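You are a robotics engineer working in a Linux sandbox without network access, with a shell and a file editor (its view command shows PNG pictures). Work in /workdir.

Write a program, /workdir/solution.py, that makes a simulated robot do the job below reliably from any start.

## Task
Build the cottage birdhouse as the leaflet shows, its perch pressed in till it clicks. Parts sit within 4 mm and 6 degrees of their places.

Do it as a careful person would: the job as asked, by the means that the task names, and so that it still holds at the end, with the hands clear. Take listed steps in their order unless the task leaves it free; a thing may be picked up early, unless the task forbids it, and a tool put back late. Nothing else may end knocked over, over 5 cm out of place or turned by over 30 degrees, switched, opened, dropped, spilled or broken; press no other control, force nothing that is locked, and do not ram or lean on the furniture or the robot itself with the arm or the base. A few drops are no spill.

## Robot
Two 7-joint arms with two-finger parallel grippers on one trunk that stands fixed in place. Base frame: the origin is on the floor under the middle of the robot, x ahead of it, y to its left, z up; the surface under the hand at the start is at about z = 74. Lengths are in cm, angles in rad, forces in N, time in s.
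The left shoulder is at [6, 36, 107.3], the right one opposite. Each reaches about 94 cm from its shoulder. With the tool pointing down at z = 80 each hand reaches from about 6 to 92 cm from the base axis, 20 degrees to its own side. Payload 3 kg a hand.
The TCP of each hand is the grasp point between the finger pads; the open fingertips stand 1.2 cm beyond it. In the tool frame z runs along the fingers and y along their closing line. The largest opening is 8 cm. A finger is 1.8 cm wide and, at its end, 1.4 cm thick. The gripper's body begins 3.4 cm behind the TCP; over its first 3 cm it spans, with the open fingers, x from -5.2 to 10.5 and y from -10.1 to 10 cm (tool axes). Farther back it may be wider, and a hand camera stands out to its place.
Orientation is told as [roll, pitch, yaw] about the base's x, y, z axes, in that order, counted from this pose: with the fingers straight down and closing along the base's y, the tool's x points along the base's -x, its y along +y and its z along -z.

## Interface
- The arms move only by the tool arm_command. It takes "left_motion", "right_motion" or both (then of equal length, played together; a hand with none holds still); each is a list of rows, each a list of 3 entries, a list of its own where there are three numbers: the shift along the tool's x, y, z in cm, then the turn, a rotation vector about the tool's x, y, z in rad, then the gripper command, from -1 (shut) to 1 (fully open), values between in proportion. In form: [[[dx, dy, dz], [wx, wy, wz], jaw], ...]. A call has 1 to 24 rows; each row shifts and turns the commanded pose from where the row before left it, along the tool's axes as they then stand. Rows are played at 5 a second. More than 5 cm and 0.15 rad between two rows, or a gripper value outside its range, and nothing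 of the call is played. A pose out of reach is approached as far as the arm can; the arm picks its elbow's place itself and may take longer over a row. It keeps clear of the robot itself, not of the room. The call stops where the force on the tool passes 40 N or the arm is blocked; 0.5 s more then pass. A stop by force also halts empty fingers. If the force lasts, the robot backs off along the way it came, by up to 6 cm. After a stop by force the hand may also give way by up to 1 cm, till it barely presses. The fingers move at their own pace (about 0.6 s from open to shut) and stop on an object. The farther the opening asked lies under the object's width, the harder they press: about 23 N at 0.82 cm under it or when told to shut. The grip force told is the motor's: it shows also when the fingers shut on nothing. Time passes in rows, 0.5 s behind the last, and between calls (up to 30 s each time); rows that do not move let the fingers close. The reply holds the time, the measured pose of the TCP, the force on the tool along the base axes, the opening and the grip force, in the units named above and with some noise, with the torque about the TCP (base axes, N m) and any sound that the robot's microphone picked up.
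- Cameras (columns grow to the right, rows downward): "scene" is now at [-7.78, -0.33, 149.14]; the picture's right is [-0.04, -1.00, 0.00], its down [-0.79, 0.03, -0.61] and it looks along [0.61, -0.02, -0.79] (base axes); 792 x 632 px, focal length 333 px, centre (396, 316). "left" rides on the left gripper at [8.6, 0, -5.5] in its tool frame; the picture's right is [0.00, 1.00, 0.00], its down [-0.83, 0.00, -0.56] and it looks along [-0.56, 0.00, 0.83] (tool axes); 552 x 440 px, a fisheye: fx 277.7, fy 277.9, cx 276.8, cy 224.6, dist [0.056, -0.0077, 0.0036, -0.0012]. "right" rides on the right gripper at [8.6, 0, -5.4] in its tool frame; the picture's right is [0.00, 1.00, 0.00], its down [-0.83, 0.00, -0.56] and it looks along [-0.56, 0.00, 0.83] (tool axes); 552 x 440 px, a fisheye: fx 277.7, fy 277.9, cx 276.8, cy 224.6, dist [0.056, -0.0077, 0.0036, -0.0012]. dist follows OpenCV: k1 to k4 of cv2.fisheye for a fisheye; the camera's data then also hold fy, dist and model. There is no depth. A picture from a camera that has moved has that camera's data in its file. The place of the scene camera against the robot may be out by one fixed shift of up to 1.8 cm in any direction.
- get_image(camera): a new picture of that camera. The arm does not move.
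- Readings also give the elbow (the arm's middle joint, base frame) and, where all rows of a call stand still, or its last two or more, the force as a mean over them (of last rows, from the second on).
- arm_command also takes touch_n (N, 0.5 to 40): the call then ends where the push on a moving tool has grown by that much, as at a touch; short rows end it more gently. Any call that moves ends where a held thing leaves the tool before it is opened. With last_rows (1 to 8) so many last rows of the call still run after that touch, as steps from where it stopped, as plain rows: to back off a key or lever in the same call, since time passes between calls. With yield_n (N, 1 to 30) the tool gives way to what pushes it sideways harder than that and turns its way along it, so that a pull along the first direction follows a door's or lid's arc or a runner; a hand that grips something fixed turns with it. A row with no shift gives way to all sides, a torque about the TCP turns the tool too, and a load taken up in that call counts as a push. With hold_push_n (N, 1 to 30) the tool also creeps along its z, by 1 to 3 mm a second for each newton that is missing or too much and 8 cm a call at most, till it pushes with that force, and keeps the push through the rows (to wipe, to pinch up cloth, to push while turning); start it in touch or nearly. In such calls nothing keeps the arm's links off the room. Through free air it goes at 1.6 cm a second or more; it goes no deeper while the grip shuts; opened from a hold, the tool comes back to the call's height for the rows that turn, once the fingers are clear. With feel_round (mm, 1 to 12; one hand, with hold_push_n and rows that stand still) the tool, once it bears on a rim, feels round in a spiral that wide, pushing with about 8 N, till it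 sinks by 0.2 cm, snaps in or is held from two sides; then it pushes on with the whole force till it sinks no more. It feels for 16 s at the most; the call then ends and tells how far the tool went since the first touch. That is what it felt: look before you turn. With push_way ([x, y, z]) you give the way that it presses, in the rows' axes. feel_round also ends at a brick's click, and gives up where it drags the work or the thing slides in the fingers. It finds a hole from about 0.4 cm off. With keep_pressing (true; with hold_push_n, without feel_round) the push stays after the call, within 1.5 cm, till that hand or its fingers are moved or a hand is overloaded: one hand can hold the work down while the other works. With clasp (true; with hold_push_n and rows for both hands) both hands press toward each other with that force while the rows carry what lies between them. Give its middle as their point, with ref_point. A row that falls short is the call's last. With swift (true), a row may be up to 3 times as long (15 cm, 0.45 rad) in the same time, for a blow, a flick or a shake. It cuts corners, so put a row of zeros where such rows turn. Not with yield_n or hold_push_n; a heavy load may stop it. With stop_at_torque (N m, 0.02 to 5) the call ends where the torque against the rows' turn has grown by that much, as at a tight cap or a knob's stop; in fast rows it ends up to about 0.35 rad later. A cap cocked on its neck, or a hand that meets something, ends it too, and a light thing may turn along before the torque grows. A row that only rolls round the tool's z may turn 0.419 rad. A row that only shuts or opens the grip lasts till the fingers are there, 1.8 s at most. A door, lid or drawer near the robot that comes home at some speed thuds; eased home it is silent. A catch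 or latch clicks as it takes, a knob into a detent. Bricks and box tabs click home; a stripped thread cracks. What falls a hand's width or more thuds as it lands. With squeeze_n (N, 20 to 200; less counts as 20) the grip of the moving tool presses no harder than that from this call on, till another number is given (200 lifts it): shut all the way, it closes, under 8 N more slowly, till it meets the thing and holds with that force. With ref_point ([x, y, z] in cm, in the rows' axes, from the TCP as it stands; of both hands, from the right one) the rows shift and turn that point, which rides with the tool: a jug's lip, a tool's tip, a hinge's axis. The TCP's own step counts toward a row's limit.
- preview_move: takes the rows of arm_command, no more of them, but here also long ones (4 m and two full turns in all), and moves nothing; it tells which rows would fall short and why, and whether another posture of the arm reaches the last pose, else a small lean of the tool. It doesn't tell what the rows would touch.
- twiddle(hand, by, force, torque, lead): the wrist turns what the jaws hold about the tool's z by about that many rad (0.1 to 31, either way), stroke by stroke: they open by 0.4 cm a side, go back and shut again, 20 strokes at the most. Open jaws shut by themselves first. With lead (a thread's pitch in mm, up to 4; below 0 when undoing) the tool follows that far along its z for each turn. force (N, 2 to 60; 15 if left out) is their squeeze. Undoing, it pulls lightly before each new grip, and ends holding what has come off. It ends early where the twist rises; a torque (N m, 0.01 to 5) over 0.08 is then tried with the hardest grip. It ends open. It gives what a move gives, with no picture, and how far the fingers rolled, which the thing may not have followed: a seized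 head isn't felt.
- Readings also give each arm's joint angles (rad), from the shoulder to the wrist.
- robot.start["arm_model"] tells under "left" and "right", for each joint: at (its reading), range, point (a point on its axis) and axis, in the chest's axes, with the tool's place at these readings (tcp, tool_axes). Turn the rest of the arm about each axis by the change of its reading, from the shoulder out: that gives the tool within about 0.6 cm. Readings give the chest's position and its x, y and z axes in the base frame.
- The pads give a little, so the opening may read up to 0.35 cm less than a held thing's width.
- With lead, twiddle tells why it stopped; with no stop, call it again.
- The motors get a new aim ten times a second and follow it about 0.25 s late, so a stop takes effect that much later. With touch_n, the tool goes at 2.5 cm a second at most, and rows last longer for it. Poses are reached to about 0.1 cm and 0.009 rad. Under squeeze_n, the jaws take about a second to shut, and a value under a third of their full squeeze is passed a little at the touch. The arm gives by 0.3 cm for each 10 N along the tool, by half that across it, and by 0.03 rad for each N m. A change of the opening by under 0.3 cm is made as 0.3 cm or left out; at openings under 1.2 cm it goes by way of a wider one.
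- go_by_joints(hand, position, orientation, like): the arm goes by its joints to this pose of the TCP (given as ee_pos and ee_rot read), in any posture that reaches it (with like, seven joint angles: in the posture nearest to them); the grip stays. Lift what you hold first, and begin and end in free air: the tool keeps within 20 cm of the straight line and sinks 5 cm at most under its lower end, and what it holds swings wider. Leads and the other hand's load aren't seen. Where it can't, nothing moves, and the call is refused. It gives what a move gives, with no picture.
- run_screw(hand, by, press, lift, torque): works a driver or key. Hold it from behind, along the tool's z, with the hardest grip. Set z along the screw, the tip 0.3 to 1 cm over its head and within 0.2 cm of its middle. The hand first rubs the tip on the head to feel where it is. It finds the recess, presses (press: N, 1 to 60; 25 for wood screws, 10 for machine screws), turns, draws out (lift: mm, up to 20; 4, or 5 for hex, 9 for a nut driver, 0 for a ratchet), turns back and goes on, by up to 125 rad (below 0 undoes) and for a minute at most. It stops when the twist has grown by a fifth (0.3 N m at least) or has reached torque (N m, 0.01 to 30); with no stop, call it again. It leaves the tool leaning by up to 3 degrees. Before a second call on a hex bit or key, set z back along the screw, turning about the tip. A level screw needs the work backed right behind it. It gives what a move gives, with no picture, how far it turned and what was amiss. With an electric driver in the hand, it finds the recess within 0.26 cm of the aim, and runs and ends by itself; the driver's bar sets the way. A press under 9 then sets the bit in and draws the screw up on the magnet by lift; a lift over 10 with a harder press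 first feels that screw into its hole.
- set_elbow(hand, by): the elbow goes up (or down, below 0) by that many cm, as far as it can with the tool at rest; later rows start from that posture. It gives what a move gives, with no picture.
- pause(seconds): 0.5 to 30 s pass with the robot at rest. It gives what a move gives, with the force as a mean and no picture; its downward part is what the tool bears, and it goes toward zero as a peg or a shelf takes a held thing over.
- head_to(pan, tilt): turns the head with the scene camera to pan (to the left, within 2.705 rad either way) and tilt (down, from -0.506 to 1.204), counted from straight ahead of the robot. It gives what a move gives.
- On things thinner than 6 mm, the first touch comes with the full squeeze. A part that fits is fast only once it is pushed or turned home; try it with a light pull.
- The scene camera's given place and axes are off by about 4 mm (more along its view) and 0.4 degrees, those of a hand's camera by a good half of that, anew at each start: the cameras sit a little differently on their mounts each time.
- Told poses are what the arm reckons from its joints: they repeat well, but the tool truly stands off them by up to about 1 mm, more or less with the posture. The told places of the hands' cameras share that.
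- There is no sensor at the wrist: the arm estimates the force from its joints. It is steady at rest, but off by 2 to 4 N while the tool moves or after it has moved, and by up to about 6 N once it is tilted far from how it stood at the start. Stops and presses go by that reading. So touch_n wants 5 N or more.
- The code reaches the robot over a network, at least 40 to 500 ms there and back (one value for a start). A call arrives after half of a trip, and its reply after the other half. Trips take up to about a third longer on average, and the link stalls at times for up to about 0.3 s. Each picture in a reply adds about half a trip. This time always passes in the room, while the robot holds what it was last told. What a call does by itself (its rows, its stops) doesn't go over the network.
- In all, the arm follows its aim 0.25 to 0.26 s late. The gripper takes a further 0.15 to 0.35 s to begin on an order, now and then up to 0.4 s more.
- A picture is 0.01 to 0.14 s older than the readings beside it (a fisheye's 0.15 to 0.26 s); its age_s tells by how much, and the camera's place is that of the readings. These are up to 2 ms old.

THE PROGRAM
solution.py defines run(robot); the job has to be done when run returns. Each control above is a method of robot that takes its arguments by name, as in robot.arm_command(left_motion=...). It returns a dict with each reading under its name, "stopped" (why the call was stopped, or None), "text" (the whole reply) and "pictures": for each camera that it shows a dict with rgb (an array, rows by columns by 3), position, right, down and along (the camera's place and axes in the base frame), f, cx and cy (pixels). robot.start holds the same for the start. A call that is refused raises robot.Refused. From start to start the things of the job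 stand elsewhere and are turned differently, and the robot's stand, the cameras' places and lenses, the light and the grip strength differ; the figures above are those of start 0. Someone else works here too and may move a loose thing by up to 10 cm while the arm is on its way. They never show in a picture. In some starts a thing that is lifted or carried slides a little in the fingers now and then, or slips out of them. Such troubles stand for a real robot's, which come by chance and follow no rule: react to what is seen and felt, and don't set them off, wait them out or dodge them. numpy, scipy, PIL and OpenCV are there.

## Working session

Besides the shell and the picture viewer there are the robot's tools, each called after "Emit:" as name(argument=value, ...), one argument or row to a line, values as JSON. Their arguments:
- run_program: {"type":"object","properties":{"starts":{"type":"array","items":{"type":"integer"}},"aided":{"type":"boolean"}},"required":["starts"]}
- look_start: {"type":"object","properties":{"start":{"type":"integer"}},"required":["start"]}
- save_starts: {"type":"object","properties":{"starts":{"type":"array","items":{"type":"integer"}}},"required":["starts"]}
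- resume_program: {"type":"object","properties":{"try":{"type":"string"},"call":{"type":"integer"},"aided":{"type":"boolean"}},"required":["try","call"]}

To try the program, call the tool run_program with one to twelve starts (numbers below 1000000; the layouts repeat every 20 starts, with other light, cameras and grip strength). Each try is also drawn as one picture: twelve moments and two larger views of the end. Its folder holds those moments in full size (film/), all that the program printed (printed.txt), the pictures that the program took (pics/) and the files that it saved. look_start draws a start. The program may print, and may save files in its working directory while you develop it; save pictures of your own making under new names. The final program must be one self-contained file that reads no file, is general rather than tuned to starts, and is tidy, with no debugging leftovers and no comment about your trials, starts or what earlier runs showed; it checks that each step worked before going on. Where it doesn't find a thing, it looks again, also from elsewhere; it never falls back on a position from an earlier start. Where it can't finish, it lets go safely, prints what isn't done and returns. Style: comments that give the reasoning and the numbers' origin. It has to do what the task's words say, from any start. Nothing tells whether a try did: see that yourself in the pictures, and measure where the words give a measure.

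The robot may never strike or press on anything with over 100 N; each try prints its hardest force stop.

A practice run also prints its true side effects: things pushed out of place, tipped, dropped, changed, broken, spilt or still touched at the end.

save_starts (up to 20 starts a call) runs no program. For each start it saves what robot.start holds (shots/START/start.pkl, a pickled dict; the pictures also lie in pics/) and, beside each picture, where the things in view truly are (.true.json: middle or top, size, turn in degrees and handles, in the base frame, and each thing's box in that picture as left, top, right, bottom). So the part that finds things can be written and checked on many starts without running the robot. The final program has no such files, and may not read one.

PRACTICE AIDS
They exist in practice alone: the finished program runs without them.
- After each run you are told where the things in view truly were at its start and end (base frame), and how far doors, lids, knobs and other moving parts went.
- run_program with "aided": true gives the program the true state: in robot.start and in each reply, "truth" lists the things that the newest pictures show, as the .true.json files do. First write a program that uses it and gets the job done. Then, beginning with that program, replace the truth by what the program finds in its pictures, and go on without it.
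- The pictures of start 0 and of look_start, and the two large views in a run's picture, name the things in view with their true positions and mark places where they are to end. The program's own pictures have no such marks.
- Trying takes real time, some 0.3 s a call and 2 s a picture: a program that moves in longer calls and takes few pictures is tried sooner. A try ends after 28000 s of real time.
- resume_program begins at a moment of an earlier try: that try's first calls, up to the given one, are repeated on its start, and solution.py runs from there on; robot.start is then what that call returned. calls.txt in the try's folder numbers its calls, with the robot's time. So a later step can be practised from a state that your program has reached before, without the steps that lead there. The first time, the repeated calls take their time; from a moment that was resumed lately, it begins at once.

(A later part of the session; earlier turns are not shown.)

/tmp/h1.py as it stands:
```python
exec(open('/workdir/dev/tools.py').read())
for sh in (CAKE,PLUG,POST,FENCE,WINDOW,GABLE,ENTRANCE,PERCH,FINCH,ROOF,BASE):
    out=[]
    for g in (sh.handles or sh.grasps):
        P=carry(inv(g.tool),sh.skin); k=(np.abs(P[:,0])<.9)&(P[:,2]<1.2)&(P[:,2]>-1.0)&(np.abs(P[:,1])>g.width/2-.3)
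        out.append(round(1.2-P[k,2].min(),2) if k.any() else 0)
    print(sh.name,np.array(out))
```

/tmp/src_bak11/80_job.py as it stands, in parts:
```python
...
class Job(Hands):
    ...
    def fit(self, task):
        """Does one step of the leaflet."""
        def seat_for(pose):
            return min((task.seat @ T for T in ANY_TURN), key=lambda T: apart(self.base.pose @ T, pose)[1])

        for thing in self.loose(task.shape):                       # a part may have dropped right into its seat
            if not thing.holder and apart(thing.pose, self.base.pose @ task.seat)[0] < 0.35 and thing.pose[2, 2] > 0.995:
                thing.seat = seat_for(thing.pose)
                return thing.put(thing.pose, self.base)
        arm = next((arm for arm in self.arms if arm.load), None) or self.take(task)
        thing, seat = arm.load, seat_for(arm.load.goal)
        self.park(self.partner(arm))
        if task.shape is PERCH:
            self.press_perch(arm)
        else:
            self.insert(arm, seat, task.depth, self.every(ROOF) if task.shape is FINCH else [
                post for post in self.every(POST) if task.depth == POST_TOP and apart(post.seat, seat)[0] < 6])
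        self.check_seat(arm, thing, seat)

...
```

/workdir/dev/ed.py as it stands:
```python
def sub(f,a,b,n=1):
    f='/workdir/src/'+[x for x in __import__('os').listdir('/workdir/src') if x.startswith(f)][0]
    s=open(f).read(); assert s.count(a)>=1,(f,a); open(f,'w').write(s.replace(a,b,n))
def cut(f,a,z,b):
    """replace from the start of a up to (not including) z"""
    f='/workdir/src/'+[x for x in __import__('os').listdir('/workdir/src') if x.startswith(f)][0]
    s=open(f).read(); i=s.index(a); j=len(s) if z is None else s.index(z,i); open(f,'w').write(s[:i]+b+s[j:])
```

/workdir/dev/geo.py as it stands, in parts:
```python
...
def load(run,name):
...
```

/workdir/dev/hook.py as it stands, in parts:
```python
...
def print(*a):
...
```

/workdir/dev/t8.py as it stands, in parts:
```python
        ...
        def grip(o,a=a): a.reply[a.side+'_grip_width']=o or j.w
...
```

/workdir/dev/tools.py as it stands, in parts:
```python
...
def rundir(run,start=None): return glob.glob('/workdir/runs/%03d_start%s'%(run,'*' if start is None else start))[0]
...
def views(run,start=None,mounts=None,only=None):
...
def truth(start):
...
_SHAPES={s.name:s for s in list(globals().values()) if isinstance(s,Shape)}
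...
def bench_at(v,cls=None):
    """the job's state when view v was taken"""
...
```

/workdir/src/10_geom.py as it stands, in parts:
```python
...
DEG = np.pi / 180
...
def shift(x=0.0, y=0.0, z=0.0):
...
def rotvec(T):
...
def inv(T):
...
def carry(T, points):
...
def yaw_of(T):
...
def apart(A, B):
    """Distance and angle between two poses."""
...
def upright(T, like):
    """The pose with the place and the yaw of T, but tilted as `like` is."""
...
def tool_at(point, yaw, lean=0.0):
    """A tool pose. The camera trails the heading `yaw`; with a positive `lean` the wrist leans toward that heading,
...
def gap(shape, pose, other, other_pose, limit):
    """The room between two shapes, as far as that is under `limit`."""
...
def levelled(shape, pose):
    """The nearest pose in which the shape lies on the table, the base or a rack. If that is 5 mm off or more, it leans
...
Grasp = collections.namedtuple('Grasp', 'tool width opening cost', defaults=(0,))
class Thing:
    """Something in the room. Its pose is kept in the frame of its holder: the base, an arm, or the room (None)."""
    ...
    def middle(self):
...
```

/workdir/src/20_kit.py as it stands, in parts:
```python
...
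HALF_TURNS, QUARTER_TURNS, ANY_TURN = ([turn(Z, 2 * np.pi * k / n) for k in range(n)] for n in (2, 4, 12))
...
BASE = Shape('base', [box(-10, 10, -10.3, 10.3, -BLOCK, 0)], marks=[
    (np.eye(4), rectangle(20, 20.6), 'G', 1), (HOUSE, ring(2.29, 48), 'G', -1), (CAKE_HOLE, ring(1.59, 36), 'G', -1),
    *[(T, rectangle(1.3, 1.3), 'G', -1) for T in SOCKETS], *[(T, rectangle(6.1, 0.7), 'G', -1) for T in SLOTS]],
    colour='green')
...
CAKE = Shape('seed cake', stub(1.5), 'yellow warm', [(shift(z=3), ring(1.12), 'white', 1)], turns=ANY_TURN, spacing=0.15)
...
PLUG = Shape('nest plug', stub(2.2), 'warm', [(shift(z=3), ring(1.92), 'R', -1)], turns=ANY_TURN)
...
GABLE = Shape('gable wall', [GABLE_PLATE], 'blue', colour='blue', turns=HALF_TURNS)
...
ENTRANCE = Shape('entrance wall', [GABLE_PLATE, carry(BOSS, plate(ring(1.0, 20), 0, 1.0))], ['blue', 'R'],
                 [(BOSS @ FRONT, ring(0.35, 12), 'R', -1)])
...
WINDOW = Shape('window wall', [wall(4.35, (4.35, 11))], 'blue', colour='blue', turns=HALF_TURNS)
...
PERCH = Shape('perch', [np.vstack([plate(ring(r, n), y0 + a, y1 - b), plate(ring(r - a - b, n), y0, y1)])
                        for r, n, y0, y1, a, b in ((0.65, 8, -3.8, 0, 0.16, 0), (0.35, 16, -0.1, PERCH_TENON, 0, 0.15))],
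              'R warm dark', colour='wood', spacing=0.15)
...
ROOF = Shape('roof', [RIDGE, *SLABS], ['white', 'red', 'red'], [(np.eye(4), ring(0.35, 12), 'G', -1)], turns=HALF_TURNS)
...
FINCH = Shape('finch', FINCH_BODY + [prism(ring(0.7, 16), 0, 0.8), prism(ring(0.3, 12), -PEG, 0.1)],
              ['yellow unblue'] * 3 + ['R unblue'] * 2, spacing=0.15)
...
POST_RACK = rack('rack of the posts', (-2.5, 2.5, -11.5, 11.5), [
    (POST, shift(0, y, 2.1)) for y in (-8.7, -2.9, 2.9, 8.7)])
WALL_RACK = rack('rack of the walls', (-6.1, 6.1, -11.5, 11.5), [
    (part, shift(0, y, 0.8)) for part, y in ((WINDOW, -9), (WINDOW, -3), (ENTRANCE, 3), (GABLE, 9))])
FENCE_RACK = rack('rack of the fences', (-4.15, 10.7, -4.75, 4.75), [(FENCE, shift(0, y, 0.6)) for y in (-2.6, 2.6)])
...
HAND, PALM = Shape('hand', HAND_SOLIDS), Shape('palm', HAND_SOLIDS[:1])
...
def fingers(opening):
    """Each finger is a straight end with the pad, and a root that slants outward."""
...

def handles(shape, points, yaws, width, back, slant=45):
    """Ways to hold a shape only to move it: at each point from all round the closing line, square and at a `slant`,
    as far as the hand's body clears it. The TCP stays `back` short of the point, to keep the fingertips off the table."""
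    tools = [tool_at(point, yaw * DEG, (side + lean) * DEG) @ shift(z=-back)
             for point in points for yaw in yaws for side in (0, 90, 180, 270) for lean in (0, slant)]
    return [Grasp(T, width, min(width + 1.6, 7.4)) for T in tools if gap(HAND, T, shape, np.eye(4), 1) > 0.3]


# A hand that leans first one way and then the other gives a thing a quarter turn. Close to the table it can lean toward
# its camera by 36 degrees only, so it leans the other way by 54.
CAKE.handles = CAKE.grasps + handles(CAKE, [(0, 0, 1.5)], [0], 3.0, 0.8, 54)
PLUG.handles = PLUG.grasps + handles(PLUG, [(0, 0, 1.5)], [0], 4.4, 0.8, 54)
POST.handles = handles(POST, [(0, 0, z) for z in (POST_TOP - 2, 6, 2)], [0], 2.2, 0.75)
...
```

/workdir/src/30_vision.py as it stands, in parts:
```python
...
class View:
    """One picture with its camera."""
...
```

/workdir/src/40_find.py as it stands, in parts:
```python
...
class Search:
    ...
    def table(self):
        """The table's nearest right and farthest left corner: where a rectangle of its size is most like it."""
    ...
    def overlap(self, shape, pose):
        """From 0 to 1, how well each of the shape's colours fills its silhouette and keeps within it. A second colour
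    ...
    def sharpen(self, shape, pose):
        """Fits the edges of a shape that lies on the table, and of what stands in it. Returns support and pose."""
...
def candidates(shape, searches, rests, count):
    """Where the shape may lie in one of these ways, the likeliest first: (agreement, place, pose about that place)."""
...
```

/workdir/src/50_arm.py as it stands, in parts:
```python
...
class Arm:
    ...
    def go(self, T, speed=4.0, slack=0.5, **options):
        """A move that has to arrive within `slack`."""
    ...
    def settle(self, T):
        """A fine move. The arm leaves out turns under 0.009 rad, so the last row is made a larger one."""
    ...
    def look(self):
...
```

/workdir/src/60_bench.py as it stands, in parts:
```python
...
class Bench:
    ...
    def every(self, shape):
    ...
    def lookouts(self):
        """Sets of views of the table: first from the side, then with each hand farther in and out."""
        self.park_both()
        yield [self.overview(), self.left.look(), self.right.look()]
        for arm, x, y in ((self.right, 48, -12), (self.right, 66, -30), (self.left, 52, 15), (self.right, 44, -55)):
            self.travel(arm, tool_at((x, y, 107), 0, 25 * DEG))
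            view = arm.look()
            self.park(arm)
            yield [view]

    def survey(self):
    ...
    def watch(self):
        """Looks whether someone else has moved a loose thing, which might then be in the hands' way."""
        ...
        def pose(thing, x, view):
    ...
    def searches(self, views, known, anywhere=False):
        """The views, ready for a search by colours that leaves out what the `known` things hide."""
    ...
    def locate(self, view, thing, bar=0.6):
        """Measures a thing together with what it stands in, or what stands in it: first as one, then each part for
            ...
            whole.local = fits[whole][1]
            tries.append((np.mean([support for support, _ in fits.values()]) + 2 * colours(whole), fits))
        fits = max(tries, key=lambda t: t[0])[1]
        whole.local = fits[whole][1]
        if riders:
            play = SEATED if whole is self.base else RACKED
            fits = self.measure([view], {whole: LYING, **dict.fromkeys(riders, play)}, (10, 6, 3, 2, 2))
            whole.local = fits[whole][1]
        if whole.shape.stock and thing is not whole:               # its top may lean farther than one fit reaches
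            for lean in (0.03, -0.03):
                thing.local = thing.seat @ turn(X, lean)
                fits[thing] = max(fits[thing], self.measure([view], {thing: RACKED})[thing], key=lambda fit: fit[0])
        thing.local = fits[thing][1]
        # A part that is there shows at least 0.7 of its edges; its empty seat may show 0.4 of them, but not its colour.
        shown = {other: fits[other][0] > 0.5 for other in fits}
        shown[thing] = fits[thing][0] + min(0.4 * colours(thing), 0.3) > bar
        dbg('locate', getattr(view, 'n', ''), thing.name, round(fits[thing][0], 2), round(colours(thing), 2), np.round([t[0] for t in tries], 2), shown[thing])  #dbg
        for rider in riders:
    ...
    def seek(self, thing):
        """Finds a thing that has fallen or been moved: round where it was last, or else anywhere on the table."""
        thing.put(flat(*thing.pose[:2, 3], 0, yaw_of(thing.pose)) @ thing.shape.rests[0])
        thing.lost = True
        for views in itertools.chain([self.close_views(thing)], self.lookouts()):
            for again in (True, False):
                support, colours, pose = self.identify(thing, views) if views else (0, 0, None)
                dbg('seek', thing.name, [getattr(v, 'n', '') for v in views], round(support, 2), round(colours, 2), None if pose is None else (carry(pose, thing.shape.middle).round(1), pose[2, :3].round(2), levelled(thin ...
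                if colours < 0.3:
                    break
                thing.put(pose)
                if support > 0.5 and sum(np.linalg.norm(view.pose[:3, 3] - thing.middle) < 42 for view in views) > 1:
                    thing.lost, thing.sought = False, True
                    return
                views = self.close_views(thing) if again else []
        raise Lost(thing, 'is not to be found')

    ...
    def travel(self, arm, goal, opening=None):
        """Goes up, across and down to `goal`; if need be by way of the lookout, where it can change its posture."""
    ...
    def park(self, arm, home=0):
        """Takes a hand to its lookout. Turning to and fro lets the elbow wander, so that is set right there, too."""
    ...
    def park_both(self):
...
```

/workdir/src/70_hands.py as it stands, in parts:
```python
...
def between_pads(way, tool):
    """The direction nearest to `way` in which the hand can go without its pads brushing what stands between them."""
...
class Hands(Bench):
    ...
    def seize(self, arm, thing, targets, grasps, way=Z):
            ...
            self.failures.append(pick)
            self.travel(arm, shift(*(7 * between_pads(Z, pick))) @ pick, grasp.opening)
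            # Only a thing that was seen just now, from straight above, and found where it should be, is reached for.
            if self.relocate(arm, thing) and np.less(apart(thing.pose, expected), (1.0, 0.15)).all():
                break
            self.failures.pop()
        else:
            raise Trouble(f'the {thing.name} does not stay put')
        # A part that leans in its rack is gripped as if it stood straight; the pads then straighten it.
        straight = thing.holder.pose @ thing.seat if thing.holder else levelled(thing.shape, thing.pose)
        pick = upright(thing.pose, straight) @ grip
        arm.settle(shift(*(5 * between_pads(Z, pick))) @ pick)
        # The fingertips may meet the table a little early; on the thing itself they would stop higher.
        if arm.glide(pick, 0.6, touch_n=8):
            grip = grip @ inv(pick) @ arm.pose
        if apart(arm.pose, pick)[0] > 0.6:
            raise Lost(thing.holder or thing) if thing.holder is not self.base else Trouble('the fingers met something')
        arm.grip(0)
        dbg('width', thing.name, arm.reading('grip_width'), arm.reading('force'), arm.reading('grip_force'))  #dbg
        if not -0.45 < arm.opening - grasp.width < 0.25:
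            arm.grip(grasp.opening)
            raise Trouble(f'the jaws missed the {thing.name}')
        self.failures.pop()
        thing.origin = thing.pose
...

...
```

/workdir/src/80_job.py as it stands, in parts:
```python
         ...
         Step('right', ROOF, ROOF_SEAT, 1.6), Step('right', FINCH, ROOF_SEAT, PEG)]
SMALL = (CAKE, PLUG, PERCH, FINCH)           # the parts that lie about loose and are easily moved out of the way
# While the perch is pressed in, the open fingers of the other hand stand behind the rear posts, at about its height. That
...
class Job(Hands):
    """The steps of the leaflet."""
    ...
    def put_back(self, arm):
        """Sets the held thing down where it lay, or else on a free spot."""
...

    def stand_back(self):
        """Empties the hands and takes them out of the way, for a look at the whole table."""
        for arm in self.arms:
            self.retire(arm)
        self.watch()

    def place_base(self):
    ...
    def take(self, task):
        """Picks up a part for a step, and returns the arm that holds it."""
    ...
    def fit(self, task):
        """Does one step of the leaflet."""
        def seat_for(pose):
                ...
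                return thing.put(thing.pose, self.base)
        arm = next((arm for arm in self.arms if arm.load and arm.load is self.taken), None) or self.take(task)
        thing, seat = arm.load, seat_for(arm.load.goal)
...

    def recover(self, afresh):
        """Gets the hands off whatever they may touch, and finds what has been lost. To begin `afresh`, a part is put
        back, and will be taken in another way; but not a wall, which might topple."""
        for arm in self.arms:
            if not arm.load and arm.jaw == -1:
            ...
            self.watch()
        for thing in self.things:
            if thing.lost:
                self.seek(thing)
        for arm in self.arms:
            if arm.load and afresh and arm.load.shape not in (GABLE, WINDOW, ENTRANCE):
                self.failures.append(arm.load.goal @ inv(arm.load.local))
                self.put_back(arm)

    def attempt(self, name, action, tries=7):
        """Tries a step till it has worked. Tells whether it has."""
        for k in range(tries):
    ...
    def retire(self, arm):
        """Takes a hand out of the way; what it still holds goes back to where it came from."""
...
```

```bash
cd /workdir; cat > /tmp/e2.py <<'E'
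exec(open('/workdir/dev/ed.py').read())
cut('20','def handles(shape','\n\n\n# A hand that leans first','''def handles(shape, points, yaws, width, back, slant=45):
    """Ways to hold a shape only to move it: at each point from all round the closing line, square and at a `slant`,
    as far as the hand's body clears it and the pads cover it. The TCP stays `back` short of the point, to keep the
    fingertips off the table."""
    tools = [tool_at(point, yaw * DEG, (side + lean) * DEG) @ shift(z=-back)
             for point in points for yaw in yaws for side in (0, 90, 180, 270) for lean in (0, slant)]
    return [Grasp(T, width, min(width + 1.6, 7.4)) for T in tools
            if gap(HAND, T, shape, np.eye(4), 1) > 0.3 and gap(fingers(width - 0.6), T, shape, np.eye(4), 1) < 0]''')
sub('60','''            self.travel(arm, tool_at((x, y, 107), 0, 25 * DEG))
            view = arm.look()
            self.park(arm)
            yield [view]
''','''            if not arm.load:
                self.park_both()
                self.travel(arm, tool_at((x, y, 107), 0, 25 * DEG))
                view = arm.look()
                self.park(arm)
                yield [view]
''')
sub('60','''        """Finds a thing that has fallen or been moved: round where it was last, or else anywhere on the table."""
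''','''        """Finds a thing that has fallen or been moved: round where it was last, or else anywhere on the table. It takes
        two views that bear it out; of all but the largest things, close ones."""
        near = np.inf if thing.shape in (BASE, ROOF) else 42
''')
sub('60','''thing.middle) < 42 for view''','''thing.middle) < near for view''')
sub('80','''    def stand_back(self):
        """Empties the hands and takes them out of the way, for a look at the whole table."""
        for arm in self.arms:
            self.retire(arm)
        self.watch()
''','''    def stand_back(self):
        self.park_both()
        self.watch()
''')
sub('80','''if arm.load and arm.load is self.taken), None) or self.take(task)''','''if arm.load), None) or self.take(task)''')
cut('80','    def recover(self','        for arm in self.arms:\n            if not arm.load and arm.jaw','''    def recover(self, afresh):
        """Gets the hands off whatever they may touch, and finds what has been lost. A part that was only being moved is
        put back. To begin `afresh`, so is one on its way to its seat; but not a wall, which might topple."""
''')
cut('80','''        for thing in self.things:
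            if thing.lost:''','\n    def attempt','''        try:
            for thing in self.things:
                if thing.lost:
                    self.seek(thing)
        finally:                             # if the search has failed, the next one then has both hands for it
            for arm in self.arms:
                if arm.load and (arm.load is not self.taken or afresh and arm.load.shape not in WALLS):
                    self.failures.append(arm.load.goal @ inv(arm.load.local))
                    self.put_back(arm)
''')
sub('80','''SMALL = (CAKE''','''WALLS = (GABLE, WINDOW, ENTRANCE)
SMALL = (CAKE''')
E
python3 /tmp/e2.py; python3 /tmp/h1.py | cut -c1-200; sed -n '/def recover/,/def attempt/p' src/80_job.py; grep -v " fit " runs/042_start36[59]/log.txt | grep -A14 "slipped\|not where\|no way" | cut -c1-190 | cut -d- -f2-
```

```text
seed cake [1.35 1.9  1.82 0.97 2.   1.9  1.82 0.97 2.  ]
nest plug [1.35 1.9  2.06 1.44 2.14 1.9  2.06 1.3  2.14]
corner post [1.95 1.96 1.55 1.98 1.55 1.96 2.01 1.55 1.93 1.55 2.01 1.98 1.55 1.96 1.95 1.96 1.55]
picket fence [1.76 1.73 1.8  0.51 0.46 2.17 0.46 0.43 1.83 1.31 0.5  1.26 2.16 1.26 0.5  1.23 1.82 2.18 2.15 0.5  0.5  0.5  0.5 ]
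window wall [2.04 1.91 1.91 2.14 2.2  2.08 2.15 2.14 2.15 2.08 2.14 2.09 1.89 1.89 1.89 1.99 2.  ]
gable wall [2.05 2.11 2.16 2.04 1.99 1.96 1.97 2.16 2.12 2.12 2.12 1.94 1.99]
entrance wall [2.05 2.05 2.12 2.07 2.07 2.12 2.04 2.04 1.99 1.96 1.97 1.96 1.96 1.99 2.09 2.12 2.12 2.09 2.12 2.12 2.12 1.94 1.99 1.99 1.94 2.12]
perch [0.92 1.05 0.94 0.94 0.8  0.94 0.92 1.05 0.8  0.94 0.94 0.94]
finch [1.33 1.33 1.33 1.33 1.73 0.97 1.47 1.46 1.46 1.35 1.47 0.97 0.82 0.82 1.78 1.33 1.29 1.33 1.33 1.73 1.47 0.97 0.82 0.82 1.78 0.97 1.47 1.46 1.46 1.35]
roof [1.8]
base [1.15 1.15]
    def recover(self, afresh):
        """Gets the hands off whatever they may touch, and finds what has been lost. A part that was only being moved is
        put back. To begin `afresh`, so is one on its way to its seat; but not a wall, which might topple."""
        for arm in self.arms:
            if not arm.load and arm.jaw == -1:
                arm.grip(arm.width + 1.0)
            if arm.pose[2, 3] < TABLE + 30:
                arm.glide(arm.lifted(arm.aim, arm.aim[2, 3] + 6), 1.0, touch_n=10)
        with contextlib.suppress(Lost):
            self.watch()
        try:
            for thing in self.things:
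                if thing.lost:
                    self.seek(thing)
        finally:                             # if the search has failed, the next one then has both hands for it
            for arm in self.arms:
                if arm.load and (arm.load is not self.taken or afresh and arm.load.shape not in WALLS):
                    self.failures.append(arm.load.goal @ inv(arm.load.local))
                    self.put_back(arm)

    def attempt(self, name, action, tries=7):
runs/042_start365/log.txt:picket fence 2: the picket fence has slipped out of the fingers
31.9,  77.4]), array([ 0., -0.,  1.]), False)
runs/042_start365/log.txt:== picket fence 2 call 577 clock 1063.2 1128.4 cpu 97
31.869  79.325] -15 0
runs/042_start365/log.txt:   . locate 84 picket fence 0.9 0.77 [2.43 2.43] True
runs/042_start365/log.txt:   . width picket fence 5.95 [0.7 0.2 0.5] 40.2
0.012  0.027 -0.032] [-0.003 -0.005  0.002]
runs/042_start365/log.txt:   . call 603 arm_command stopped: stopped in row 9 (right hand): the force on the tool changed by as much as was asked; the commanded pose now lies on the row's li
0.8 -1.3  0.4]
0.054 -0.061  0.068] [-0.003 -0.004  0.005]
runs/042_start365/log.txt:   . call 608 arm_command stopped: stopped in row 9 (right hand): the force on the tool changed by as much as was asked; the commanded pose now lies on the row's li
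0.3 -1.1 -0.8]
0.027] [-0.002 -0.004  0.005]
0.03 ] [-0.003 -0.004  0.005]
runs/042_start365/log.txt:   . call 615 arm_command stopped: stopped in row 7 (right hand): the force on the tool changed by as much as was asked; the commanded pose now lies on the row's li
-
runs/042_start365/log.txt:finch: the finch has slipped out of the fingers
52.8,  74.9]), array([-0.,  1., -0.]), True)
runs/042_start365/log.txt:== finch call 720 clock 1294.2 1397.5 cpu 135
51.933  75.585] 40 150
runs/042_start365/log.txt:   . locate 109 finch 0.86 0.95 [2.77 1.78 1.78 2.09 2.77 1.78 1.78 2.09] True
2.8  2.8  0.5] 40.4
0.03  0.    0.03]
0.02   0.005]
0.046 -0.044  0.011] [-0.001  0.001  0.002]
runs/042_start365/log.txt:   . call 747 arm_command stopped: stopped in row 21 (right hand): the force on the tool changed by as much as was asked; the commanded pose now lies on the row's l
0.08 [-1.   0.3  2.9]
0.054  0.075 -0.129]
runs/042_start365/log.txt:   . locate 113 finch 0.8 0.93 [0.09] True
runs/042_start365/log.txt:== turn of the finch call 751 clock 1294.2 1468.0 cpu 145
1.084 97.219] 59 90
-
runs/042_start369/log.txt:entrance wall: the rack of the walls is not where it should be
0.  ,  0.01,  1.  ]), False)
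runs/042_start369/log.txt:== entrance wall call 457 clock 899.2 848.0 cpu 100
83 -90
runs/042_start369/log.txt:   . locate 70 entrance wall 0.68 0.92 [1.23 1.23] True
runs/042_start369/log.txt:   . width entrance wall 0.6 [0.3 0.  2. ] 26.4
0.101  0.179  0.012] [ 0.004  0.    -0.005]
0.    0.5 ] [0. 0. 0.]
0.037  0.491] [ 0.006 -0.002 -0.002]
runs/042_start369/log.txt:   . call 486 arm_command stopped: stopped in row 13 (left hand): the force on the tool changed by as much as was asked; the commanded pose now lies on the row's li
0.02 [0.6 0.2 0.6]
0.051]
runs/042_start369/log.txt:   . locate 74 entrance wall 0.98 0.87 [1.99] True
runs/042_start369/log.txt:== perch call 490 clock 967.2 848.0 cpu 104
57.016  75.597] 0 180
-
runs/042_start369/log.txt:finch: there is no way to take the finch
runs/042_start369/log.txt:== finch call 658 clock 1255.9 1299.6 cpu 131
48.84   75.598] -121 150
runs/042_start369/log.txt:   . locate 97 finch 0.91 0.97 [2.85 1.84 1.82 2.07 2.85 1.84 1.82 2.05] True
3.2 -1.6  0.2] 26.4
0.04  0.    0.06]
0.148 -0.108 -0.126] [ 0.001 -0.003  0.002]
0.046 -0.013 -0.036] [ 0.002 -0.004  0.003]
runs/042_start369/log.txt:   . call 687 arm_command stopped: stopped in row 20 (right hand): the force on the tool changed by as much as was asked; the commanded pose now lies on the row's l
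0.01 [0.9 0.7 1.2]
0.017  0.025 -0.07 ]
runs/042_start369/log.txt:   . locate 101 finch 0.74 0.92 [0.09] True
runs/042_start369/log.txt:== turn of the finch call 691 clock 1255.9 1370.6 cpu 141
2.841 97.254] 60 90
runs/042_start369/log.txt:   . locate 102 finch 0.76 0.88 [0.63] True
```

```bash
cd /workdir; grep -v " fit " runs/042_start369/log.txt | grep -B5 -A3 "not where\|no way" | cut -c1-190; grep -v " fit " runs/042_start360/log.txt | grep -B4 -A5 "not where\|no way" | cut -c1-190;  grep -v " fit " runs/041_start214/log.txt | grep -B4 -A8 "no way" | cut -c1-190
```

```text
   . locate 64 window wall 1.0 0.83 [1.52] True
== entrance wall call 427 clock 845.9 782.5 cpu 93
   . plan entrance wall left 1.4 0 [64.254 17.659 88.926] -83 -90
   . locate 65 entrance wall 0.84 0.97 [1.11] True
   . call 439 arm_command stopped: stopped in row 6 (left hand): the force on the tool changed by as much as was asked; the commanded pose now lies on the row's line, as far along as the too
entrance wall: the rack of the walls is not where it should be
   . seek rack of the walls [66, 67, 68, 69] 1.0 0.57 (array([61.7, 17.3, 75.5]), array([-0.  ,  0.01,  1.  ]), False)
== entrance wall call 457 clock 899.2 848.0 cpu 100
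   . plan entrance wall left 4.4 0 [63.48  17.557 89.302] -83 -90
--
   . locate 92 roof 0.86 0.92 [1.03] True
== finch call 635 clock 1200.6 1252.9 cpu 123
   . plan finch right 1.4 0 [ 77.732 -48.155  76.682] -55 0
   . locate 93 finch 0.41 0.81 [1.73 1.29 1.48 1.81 1.96 1.79 2.02 1.88] False
   . seek finch [94, 95, 96] 0.9 0.95 (array([ 79.1, -47.8,  74.9]), array([ 0.,  1., -0.]), True)
finch: there is no way to take the finch
== finch call 658 clock 1255.9 1299.6 cpu 131
   . plan finch right 3.6 0 [ 78.499 -48.84   75.598] -121 150
   . locate 97 finch 0.91 0.97 [2.85 1.84 1.82 2.07 2.85 1.84 1.82 2.05] True
   . site [55. -1.] -90 ['finch']
   . plan finch right 3.4 1 [44.29  -6.548 75.35 ] -37 -45
   . locate 10 finch 0.76 0.94 [2.64 1.93 1.83 2.2  2.63 1.96 1.83 2.17] True
   . call 53 arm_command stopped: stopped in row 9 (right hand): the force on the tool changed by as much as was asked; the commanded pose now lies on the row's line, as far along as the too
base: the finch is not where it should be
   . seek finch [11, 12, 13, 14] 0.91 0.95 (array([ 38.2, -10.7,  74.9]), array([-0.,  1.,  0.]), True)
== base call 72 clock 95.9 156.5 cpu 46
   . site [53.  1.] -90 ['finch']
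   . plan finch right 3.2 1 [ 39.063 -11.181  75.368] -32 0
   . locate 15 finch 0.72 0.93 [2.58 1.89 1.99 2.09 2.59 1.85 1.91 2.08] True
== finch call 747 clock 1531.5 1593.3 cpu 163
   . plan finch right 4.5 0 [ 69.208 -23.201  75.985] 26 180
   . locate 129 finch 0.44 0.82 [1.54 1.48 1.33 1.62 1.97 1.8  1.57 2.08] False
   . seek finch [130, 131, 132, 133] 0.88 0.95 (array([ 71.1, -24.1,  74.9]), array([-0.,  1.,  0.]), True)
finch: there is no way to take the finch
== finch call 774 clock 1597.4 1659.0 cpu 176
   . plan finch right 1.4 0 [ 70.854 -23.072  75.339] 101 0
   . locate 134 finch 0.76 0.95 [2.67 1.77 1.79 2.07 2.67 1.77 1.78 2.07] True
   . width finch 4.66 [-2.1  0.5 -0.9] 30.9
   . locate 135 finch 0.73 0.93 [2.6  1.79 1.75 2.09 2.6  1.79 1.77 2.08] True
   . plan finch right 5.7 0 [ 67.189 -29.819  75.598] 0 150
   . locate 136 finch 0.86 0.96 [2.78 1.84 1.84 2.06 2.78 1.84 1.84 2.06] True
   . width finch 4.72 [-0.1  1.  -2.6] 31.8
```

```bash
cd /workdir; cat > /tmp/f2.py <<'E'
exec(open('/workdir/dev/tools.py').read())
vs=views(42,369)
for n in (59,60,65,66,69,70,71):
    v=vs[n]; b=bench_at(v); tr=v.log['truth']; tr=tr['things'] if isinstance(tr,dict) else tr
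    print(n,[(t['name'],t['centre'],t['yaw'],t.get('tilt')) for t in tr if 'entrance' in t['name'] or 'wall rack' in t['name']], b.every(ENTRANCE)[0].middle, b.every(WALL_RACK)[0].middle)
C=pickle.load(open('runs/042_start369/calls.pkl','rb'))
for c in C:
    if 433<=c[0]<=441: print(c[0],c[1],c[3]['left_ee_pos'],c[3]['left_force'],c[3]['left_grip_width'],c[3]['stopped'])
cv2.imwrite('view/a.png',np.hstack([cv2.imread(vs[n].file) for n in (65,70)]))
E
python3 /tmp/f2.py
```

```text
59 [('entrance wall', [63.7, 17.6, 82.9], -83.0, 94)] [63.747 17.514 82.813] [61.734 17.263 75.066]
60 [('entrance wall', [63.7, 17.6, 82.9], -83.0, 94)] [63.747 17.514 82.813] [61.734 17.263 75.066]
65 [('entrance wall', [63.7, 17.6, 82.9], -83.0, 94)] [64.013 17.594 82.914] [61.793 17.202 75.137]
66 [('entrance wall', [63.7, 17.6, 82.9], -83.0, 94)] [63.769 17.513 82.841] [61.897 17.221 75.1  ]
69 [('entrance wall', [63.7, 17.6, 82.9], -83.0, 94)] [63.769 17.513 82.841] [61.897 17.221 75.1  ]
70 [('entrance wall', [63.7, 17.6, 82.9], -83.0, 94)] [63.533 17.567 83.286] [61.725 17.309 75.528]
71 [('entrance wall', [50.1, -3.0, 97.7], -90.0, 90)] [50.126 -3.167 98.122] [61.765 17.321 75.53 ]
433 arm_command [63.98, 17.73, 103.93] [0.6, -0.3, 0.8] 2.55 None
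434 arm_command [63.97, 17.68, 95.86] [1.3, 1.2, 1.5] 2.55 None
435 pause [63.98, 17.68, 95.88] [1.2, 1.3, 1.5] 2.55 None
437 arm_command [64.8, 17.7, 93.89] [0.9, -1.2, 0.9] 2.55 None
438 arm_command [64.8, 17.71, 93.9] [-0.4, -1.7, 1.1] 2.55 None
439 arm_command [64.79, 17.72, 92.15] [1.4, -1.0, 2.4] 2.55 stopped in row 6 (left hand): the force on the tool changed by as much as was asked; the commanded pose now lies on the row's line, as far along as the tool got
440 arm_command [64.7, 17.68, 98.09] [0.8, -0.4, -0.7] 2.55 None
```

```bash
cd /workdir; cat > /tmp/e3.py <<'E'
exec(open('/workdir/dev/ed.py').read())
cut('70','        # A part that leans in its rack is gripped','        # The fingertips may meet','''        # A part that leans in its rack is come at where its top is. The hand then goes over to where that belongs, so
        # that the pads straighten it.
        straight = upright(thing.pose, thing.holder.pose @ thing.seat if thing.holder else levelled(thing.shape, thing.pose))
        aside = ((thing.pose - straight) @ grip)[:3, 3]
        pick = shift(*aside) @ straight @ grip
        arm.settle(shift(*(5 * between_pads(Z, pick))) @ pick)
''')
sub('70','''        straight = upright(thing.pose, thing.holder.pose @ thing.seat if thing.holder else levelled(thing.shape, thing.pose))
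''','''        level = thing.holder.pose @ thing.seat if thing.holder else levelled(thing.shape, thing.pose)
        straight = upright(thing.pose, level)
''')
sub('70','''        arm.grip(0)
        dbg('width\'''','''        if thing.holder:
            arm.go(arm.aim @ shift(y=-aside @ pick[:3, 1]), 0.6)
        arm.grip(0)
        dbg('width\'''')
sub('60','''        if whole.shape.stock and thing is not whole:               # its top may lean farther than one fit reaches
            for lean in (0.03, -0.03):''','''        if whole.shape.stock and thing is not whole:               # a slot's play lets it lean farther than one fit reaches
            for lean in (0.035, -0.035, 0.07, -0.07):''')
E
python3 /tmp/e3.py; cat > /tmp/f3.py <<'E'
exec(open('/workdir/dev/tools.py').read())
import re
def dbg(*a): pass
for run,start in [(42,369),(42,360),(42,362),(42,363),(42,364),(41,214),(42,368)]:
    L=open(rundir(run,start)+'/log.txt').read()
    ns=[(int(m.group(1)),m.group(2)) for m in re.finditer(r'plan .*\n(?:   \. fit.*\n)*   \. locate (\d+) (\w+ wall|picket fence|corner post)',L)]
    vs=views(run,start); out=[]
    for n,name in ns:
        v=vs[n]; b=bench_at(v); tr=v.log['truth']; tr=tr['things'] if isinstance(tr,dict) else tr
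        t=min((t for t in b.things if t.name==name),key=lambda t:np.linalg.norm(t.middle[:2]-v.tool[:2,3]))
        b.locate(v,t); x=min((x for x in tr if x['name']==name),key=lambda x:np.linalg.norm(x['centre']-t.middle))
        out.append('%s %d/%d'%(name[:4],1e3*rotvec(inv(t.seat)@t.local)[0],x.get('tilt')%90))
    print(start,out)
E
python3 /tmp/f3.py
```

```text
369 ['corn 0/0', 'corn 3/0', 'corn 1/0', 'corn 3/0', 'gabl -41/2', 'gabl 26/2', 'wind -5/0', 'wind 2/0', 'entr 76/4', 'entr 64/4', 'pick 25/0', 'pick 34/0']
360 ['corn -1/0', 'corn -2/0', 'corn 0/0', 'corn -4/0', 'gabl 34/2', 'wind -3/0', 'wind 3/0', 'entr 24/3', 'pick 22/0', 'pick 24/0']
362 ['corn -3/0', 'corn 0/0', 'corn -5/0', 'corn -1/0', 'gabl 29/2', 'wind -1/0', 'wind -4/0', 'entr -2/0', 'pick 38/0']
363 ['corn 1/0', 'corn 0/0', 'corn -6/0', 'corn -1/0', 'gabl 30/2', 'wind -1/0', 'wind 0/0', 'entr -11/0', 'pick 13/0', 'pick 37/0']
364 ['corn -4/0', 'corn -1/0', 'corn -5/0', 'corn 0/0', 'gabl 30/2', 'wind -1/0', 'wind 4/0', 'entr -1/0', 'pick -10/0', 'pick -11/0']
214 ['corn 2/0', 'corn 6/0', 'corn 0/0', 'corn -1/0', 'gabl 33/2', 'wind -2/0', 'wind -5/0', 'entr -1/0', 'pick 13/0', 'pick 33/0']
368 ['corn 1/0', 'corn -1/0', 'corn -8/0', 'corn 0/0', 'gabl 10/2', 'gabl 34/2', 'wind -2/0', 'wind 1/0', 'entr -1/0', 'pick 21/0', 'pick 19/0']
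```

```bash
cd /workdir; cat > /tmp/f4.py <<'E'
exec(open('/workdir/dev/tools.py').read())
import re
LOG=[]
def dbg(*a): LOG.append(a)
for d in sorted(glob.glob('runs/%s*'%sys.argv[1])):
    run,start=int(d[5:8]),int(d.split('start')[1])
    L=open(d+'/log.txt').read()
    ns=[(int(m.group(1)),m.group(2)) for m in re.finditer(r'plan .*\n(?:   \. fit.*\n)*   \. locate (\d+) (\w+ wall)',L)]
    vs=views(run,start); out=[]
    for n,name in ns:
        v=vs[n]; b=bench_at(v); tr=v.log['truth']; tr=tr['things'] if isinstance(tr,dict) else tr
        t=min((t for t in b.things if t.name==name),key=lambda t:np.linalg.norm(t.middle[:2]-v.tool[:2,3]))
        if t.holder is None: continue
        ok=t in b.locate(v,t,.88); x=min((x for x in tr if x['name']==name),key=lambda x:np.linalg.norm(x['centre']-t.middle))
        e=(t.middle-x['centre'])@t.pose[:3,1]; lean=1e3*rotvec(inv(t.seat)@t.local)[0]
        if abs(e)>.2 or not ok or abs(abs(lean)-17.5*(x['tilt']%90))>18: out.append('%d %s %d/%d e%.2f s%.2f %s'%(n,name[:4],lean,x.get('tilt')%90,e,LOG[-1][3],ok))
    print(start,len(ns),out,flush=True)
E
python3 /tmp/f4.py 042 > /tmp/a.txt 2>&1 & python3 /tmp/f4.py 034 > /tmp/b.txt 2>&1; wait; cat /tmp/a.txt /tmp/b.txt
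```

```text
327 0 []
360 4 ['63 entr 24/3 e-0.10 s0.73 True']
361 4 []
362 4 []
363 4 []
364 4 []
365 4 []
366 4 []
367 4 []
368 5 ['70 gabl 0/2 e17.70 s0.56 False']
369 6 ['48 gabl 0/2 e17.62 s0.45 False']
370 4 []
243 4 []
244 4 []
245 4 []
246 4 []
247 5 ['70 entr 0/0 e0.03 s0.57 False']
248 4 []
249 4 []
250 4 []
251 4 []
252 4 []
256 4 []
260 4 []
```

```bash
cd /workdir; for s in 368 369; do grep -v " fit " runs/042_start$s/log.txt | grep -A9 "== gable" | cut -c1-170; done; grep -c "seek" runs/04[12]*/log.txt
```

```text
== gable wall call 389 clock 768.2 706.9 cpu 71
   . plan gable wall left 1.5 0 [49.836 18.373 88.9  ] -81 -90
   . locate 70 gable wall 0.57 0.69 [1.78 1.82] False
   . seek rack of the walls [71, 72, 73, 74] 0.93 0.74 (array([58.5, 19.8, 75.1]), array([-0.,  0.,  1.]), True)
   . plan gable wall left 1.5 0 [67.376 21.272 88.912] -80 -90
   . locate 75 gable wall 0.93 0.97 [2.21 2.21] True
   . width gable wall 0.59 [ 0.6 -0.3  2.5] 30.3
   . line_up [-0.017 -0.003 -0.029] [ 0.    -0.002 -0.003]
   . call 440 arm_command stopped: stopped in row 12 (left hand): the force on the tool changed by as much as was asked; the commanded pose now lies on the row's line, as
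   . left -0.05 [ 0.2 -0.6  4.4]
== gable wall call 306 clock 605.4 551.2 cpu 77
   . plan gable wall left 1.5 0 [53.183 16.46  88.9  ] -84 -90
   . locate 48 gable wall 0.45 0.56 [1.77 1.77] False
   . seek rack of the walls [49, 50, 51, 52] 0.98 0.71 (array([61.8, 17.3, 75.5]), array([-0.01,  0.01,  1.  ]), False)
   . plan gable wall left 2.1 0 [70.605 18.269 89.369] -83 -90
   . locate 53 gable wall 0.78 0.95 [1.76 1.76] True
   . width gable wall 0.58 [1.5 0.8 0.1] 25.9
   . slid [0.76 0.81 0.68] [0.03 0.01 0.45] [ 0. -0. -0.]
   . line_up [-0.054 -0.13   0.012] [-0.004  0.001  0.004]
   . call 358 arm_command stopped: stopped in row 13 (left hand): the force on the tool changed by as much as was asked; the commanded pose now lies on the row's line, as
runs/041_start203/log.txt:0
runs/041_start214/log.txt:1
runs/041_start317/log.txt:1
runs/041_start327/log.txt:0
runs/041_start337/log.txt:0
runs/041_start343/log.txt:0
runs/042_start327/log.txt:21
runs/042_start360/log.txt:1
runs/042_start361/log.txt:1
runs/042_start362/log.txt:0
runs/042_start363/log.txt:0
runs/042_start364/log.txt:1
runs/042_start365/log.txt:3
runs/042_start366/log.txt:3
runs/042_start367/log.txt:0
runs/042_start368/log.txt:1
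runs/042_start369/log.txt:3
runs/042_start370/log.txt:0
```

```bash
cd /workdir; cat > /tmp/s1.py <<'E'
exec(open('/workdir/dev/tools.py').read())
def dbg(*a): pass
def survey_views(d):
    run,start=int(d[5:8]),int(d.split('start')[1])
    S=pickle.load(open(d+'/states.pkl','rb'))['base']; st=S['state']
    fs=sorted(glob.glob(d+'/pics/*scene.png')); v=View(load(d+'/pics/',os.path.basename(fs[2])[:-4])); v.pose=shift(*st['extra']['head_shift'])@v.pose
    vs=[w for w in views(run,start,only=lambda i,l:l['call']<=S['call']) if w is not None]
    k=max(i for i in range(len(vs)-1) if vs[i].side=='left' and vs[i+1].side=='right' and vs[i+1].log['call']-vs[i].log['call']<=2)
    b=Job.__new__(Job); b.things=[Thing(_SHAPES[n],T) for n,T,_ in st['things']]
    for t,(_,_,h) in zip(b.things,st['things']): t.holder=None if h is None else b.things[h]
    b.table=st['extra']['table']; b.base=b.things[0]; v.screens=[(HAND,w.tool) for w in vs[k:k+2]]
    return b,[v,vs[k],vs[k+1]],truth(start)
def refs(t): return {BASE:t['base'][0],ROOF:t['roof'][0],WALL_RACK:t['window'][1]@shift(0,3,-.8),POST_RACK:t['post'][1]@shift(0,2.9,-2.1),FENCE_RACK:t['fence'][0]@shift(0,2.6,-.6),CAKE:t['cake'][0],FINCH:t['finch'][0],PLUG:t['plug'][0],PERCH:t['perch'][0]}
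if __name__=='__main__':
  for d in sorted(glob.glob('runs/03[034]*')+glob.glob('runs/04[12]*')):
    try: b,vs,t=survey_views(d)
    except Exception as e: print(d,'--'); continue
    out=[]
    for sh,T in refs(t).items():
        P=b.every(sh)[0].pose; dd=np.linalg.norm(carry(P,sh.middle)-carry(T,sh.middle)); a=min(apart(P@U,T)[1] for U in sh.turns) if sh.turns is not ANY_TURN else 0
        if dd>1 or a>.25: out.append('%s %.1f %d'%(sh.name,dd,a/DEG))
    if out: print(d,out)
E
python3 /tmp/s1.py
```

```text
runs/030_start204 ['finch 1.5 180']
runs/030_start217 ['rack of the posts 0.3 179', 'perch 0.7 178']
runs/030_start227 ['rack of the posts 0.2 179', 'perch 0.3 23']
runs/033_start231 ['rack of the posts 0.3 179', 'perch 0.8 179']
runs/033_start232 ['rack of the posts 0.4 179']
runs/033_start233 ['perch 0.5 170']
runs/033_start234 ['perch 0.1 179']
runs/033_start235 ['rack of the fences 1.9 0', 'perch 0.7 177']
runs/033_start237 ['rack of the posts 0.2 179']
runs/033_start238 ['rack of the posts 0.2 179', 'perch 0.2 179']
runs/033_start239 ['perch 0.2 177']
runs/033_start240 ['perch 0.1 177']
runs/034_start244 ['rack of the posts 0.3 179', 'perch 0.3 179']
runs/034_start245 ['perch 0.4 178']
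runs/034_start247 ['rack of the posts 0.1 179', 'perch 0.2 173']
runs/034_start248 ['perch 0.2 176']
runs/034_start249 ['finch 2.2 118']
runs/034_start251 ['rack of the posts 0.1 179']
runs/034_start252 ['rack of the posts 0.3 179', 'perch 0.5 175']
runs/034_start260 ['rack of the posts 0.1 179', 'perch 0.1 178']
runs/041_start214 ['rack of the posts 0.1 179', 'finch 3.1 127', 'perch 0.2 178']
runs/042_start362 ['perch 0.4 178']
runs/042_start365 ['finch 2.7 179', 'perch 0.4 178']
runs/042_start366 ['rack of the posts 0.2 179', 'finch 2.7 162']
runs/042_start367 ['perch 0.3 17']
runs/042_start368 ['rack of the walls 0.3 179']
runs/042_start369 ['rack of the walls 0.4 179', 'rack of the posts 0.1 179', 'finch 1.9 96', 'perch 0.3 179']
runs/042_start370 ['perch 0.4 176']
```

```bash
cd /workdir; cat > /tmp/s2.py <<'E'
__name__='x'
exec(open('/tmp/s1.py').read())
for d in sorted(glob.glob('runs/034*')+glob.glob('runs/04[12]*')):
    b,vs,t=survey_views(d)
    S=b.searches(vs,[x for x in b.things if x.shape in (BASE,ROOF)])
    T=refs(t)[WALL_RACK]; R=T@HALF_TURNS[1]
    o=np.array([[s.overlap(WALL_RACK,P) for s in S[:2]] for P in (T,R)]); u=np.array([[s.sharpen(WALL_RACK,P)[0] for s in S[:2]] for P in (T,R)])
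    print(d[-3:],'ovl',o[0].round(2),(o[0]-o[1]).round(2),'sup',u[0].round(2),(u[0]-u[1]).round(2))
E
python3 /tmp/s2.py
```

```text
243 ovl [0.75 0.65] [0.05 0.02] sup [0.95 0.73] [0.48 0.33]
244 ovl [0.7  0.69] [0.05 0.  ] sup [0.95 0.71] [0.43 0.07]
245 ovl [0.65 0.45] [0.04 0.  ] sup [0.97 0.65] [0.44 0.3 ]
246 ovl [0.72 0.65] [ 0.05 -0.01] sup [0.96 0.69] [0.51 0.33]
247 ovl [0.68 0.53] [0.05 0.02] sup [0.96 0.76] [0.48 0.31]
248 ovl [0.64 0.44] [ 0.03 -0.04] sup [0.99 0.52] [0.51 0.04]
249 ovl [0.52 0.42] [ 0.02 -0.01] sup [0.96 0.5 ] [0.54 0.16]
250 ovl [0.75 0.58] [ 0.04 -0.02] sup [0.93 0.67] [0.45 0.22]
251 ovl [0.72 0.6 ] [0.05 0.  ] sup [0.97 0.55] [0.59 0.07]
252 ovl [0.77 0.71] [0.05 0.  ] sup [0.95 0.73] [0.54 0.38]
256 ovl [0.8  0.64] [ 0.05 -0.01] sup [0.91 0.67] [0.51 0.16]
260 ovl [0.75 0.68] [0.04 0.02] sup [0.92 0.7 ] [0.52 0.17]
203 ovl [0.77 0.64] [0.04 0.03] sup [0.95 0.71] [0.48 0.31]
214 ovl [0.54 0.37] [ 0.01 -0.01] sup [0.97 0.61] [0.62 0.2 ]
317 ovl [0.61 0.6 ] [0.01 0.03] sup [0.94 0.7 ] [0.51 0.12]
327 ovl [0.71 0.55] [0.04 0.01] sup [0.93 0.79] [0.5  0.28]
337 ovl [0.7  0.64] [0.03 0.03] sup [0.93 0.65] [0.57 0.07]
343 ovl [0.77 0.64] [0.05 0.03] sup [0.91 0.69] [0.47 0.34]
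327 ovl [0.72 0.54] [0.04 0.01] sup [0.92 0.74] [0.5  0.16]
360 ovl [0.76 0.68] [0.03 0.01] sup [0.91 0.7 ] [0.49 0.12]
361 ovl [0.77 0.64] [0.03 0.02] sup [0.94 0.68] [0.52 0.07]
362 ovl [0.82 0.68] [ 0.05 -0.01] sup [0.81 0.68] [0.4  0.12]
363 ovl [0.74 0.62] [0.04 0.  ] sup [0.9  0.73] [0.38 0.34]
364 ovl [0.68 0.68] [0.05 0.02] sup [0.96 0.68] [0.5  0.06]
365 ovl [0.66 0.42] [ 0.03 -0.01] sup [0.93 0.67] [0.49 0.33]
366 ovl [0.68 0.67] [0.04 0.01] sup [0.95 0.85] [0.44 0.41]
367 ovl [0.69 0.52] [0.05 0.01] sup [0.93 0.78] [0.43 0.29]
368 ovl [0.62 0.47] [ 0.03 -0.04] sup [0.96 0.53] [ 0.52 -0.  ]
369 ovl [0.61 0.46] [ 0.03 -0.01] sup [0.95 0.52] [0.46 0.16]
370 ovl [0.7  0.61] [0.05 0.  ] sup [0.93 0.68] [0.49 0.2 ]
```

```bash
cd /workdir; cat > /tmp/s3.py <<'E'
__name__='x'
exec(open('/tmp/s1.py').read())
for d in ('runs/042_start368','runs/042_start369','runs/041_start214','runs/034_start249'):
    b,vs,t=survey_views(d)
    S=b.searches(vs,[x for x in b.things if x.shape in (BASE,ROOF)])
    T=refs(t)[WALL_RACK]
    for a,place,rest in candidates(WALL_RACK,S,WALL_RACK.rests,10)[:3]:
        P=place@rest; D=inv(T)@P
        print(d[-3:],round(a,2),D[:2,3].round(1),round(yaw_of(D)/DEG),[round(s.overlap(WALL_RACK,P),2) for s in S],[round(S[0].sharpen(WALL_RACK,place@U@rest)[0],2) for U in QUARTER_TURNS])
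cv2.imwrite('view/a.png',cv2.imread(sorted(glob.glob('runs/042_start369/pics/*scene.png'))[2]))
E
python3 /tmp/s3.py
```

```text
368 0.6 [-0.2  0.4] -178 [np.float64(0.64), np.float64(0.54), np.float64(0.62)] [np.float64(0.42), np.float64(0.44), np.float64(0.43), np.float64(0.31)]
368 0.6 [-0.4  0.5] -179 [np.float64(0.63), np.float64(0.53), np.float64(0.63)] [np.float64(0.42), np.float64(0.32), np.float64(0.43), np.float64(0.32)]
368 0.6 [-0.1  0.5] -178 [np.float64(0.63), np.float64(0.54), np.float64(0.62)] [np.float64(0.43), np.float64(0.43), np.float64(0.42), np.float64(0.35)]
369 0.56 [-0.3  0.2] 180 [np.float64(0.61), np.float64(0.47), np.float64(0.58)] [np.float64(0.48), np.float64(0.38), np.float64(0.44), np.float64(0.28)]
369 0.56 [-0.2  0.3] 180 [np.float64(0.61), np.float64(0.47), np.float64(0.57)] [np.float64(0.49), np.float64(0.35), np.float64(0.54), np.float64(0.28)]
369 0.55 [-0.3  0.1] 0 [np.float64(0.62), np.float64(0.46), np.float64(0.57)] [np.float64(0.95), np.float64(0.38), np.float64(0.49), np.float64(0.4)]
214 0.52 [-0.5  0.3] -179 [np.float64(0.57), np.float64(0.36), np.float64(0.59)] [np.float64(0.41), np.float64(0.27), np.float64(0.97), np.float64(0.29)]
214 0.52 [-0.6  0.2] -178 [np.float64(0.55), np.float64(0.37), np.float64(0.6)] [np.float64(0.35), np.float64(0.42), np.float64(0.42), np.float64(0.22)]
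214 0.52 [-0.5  0.3] -179 [np.float64(0.56), np.float64(0.37), np.float64(0.59)] [np.float64(0.41), np.float64(0.37), np.float64(0.42), np.float64(0.23)]
249 0.52 [-0.5  0.3] -179 [np.float64(0.55), np.float64(0.38), np.float64(0.6)] [np.float64(0.41), np.float64(0.39), np.float64(0.95), np.float64(0.39)]
249 0.52 [-0.2  0.3] 0 [np.float64(0.57), np.float64(0.37), np.float64(0.59)] [np.float64(0.96), np.float64(0.37), np.float64(0.41), np.float64(0.38)]
249 0.52 [-0.4  0.4] 0 [np.float64(0.57), np.float64(0.36), np.float64(0.59)] [np.float64(0.95), np.float64(0.36), np.float64(0.4), np.float64(0.38)]
```

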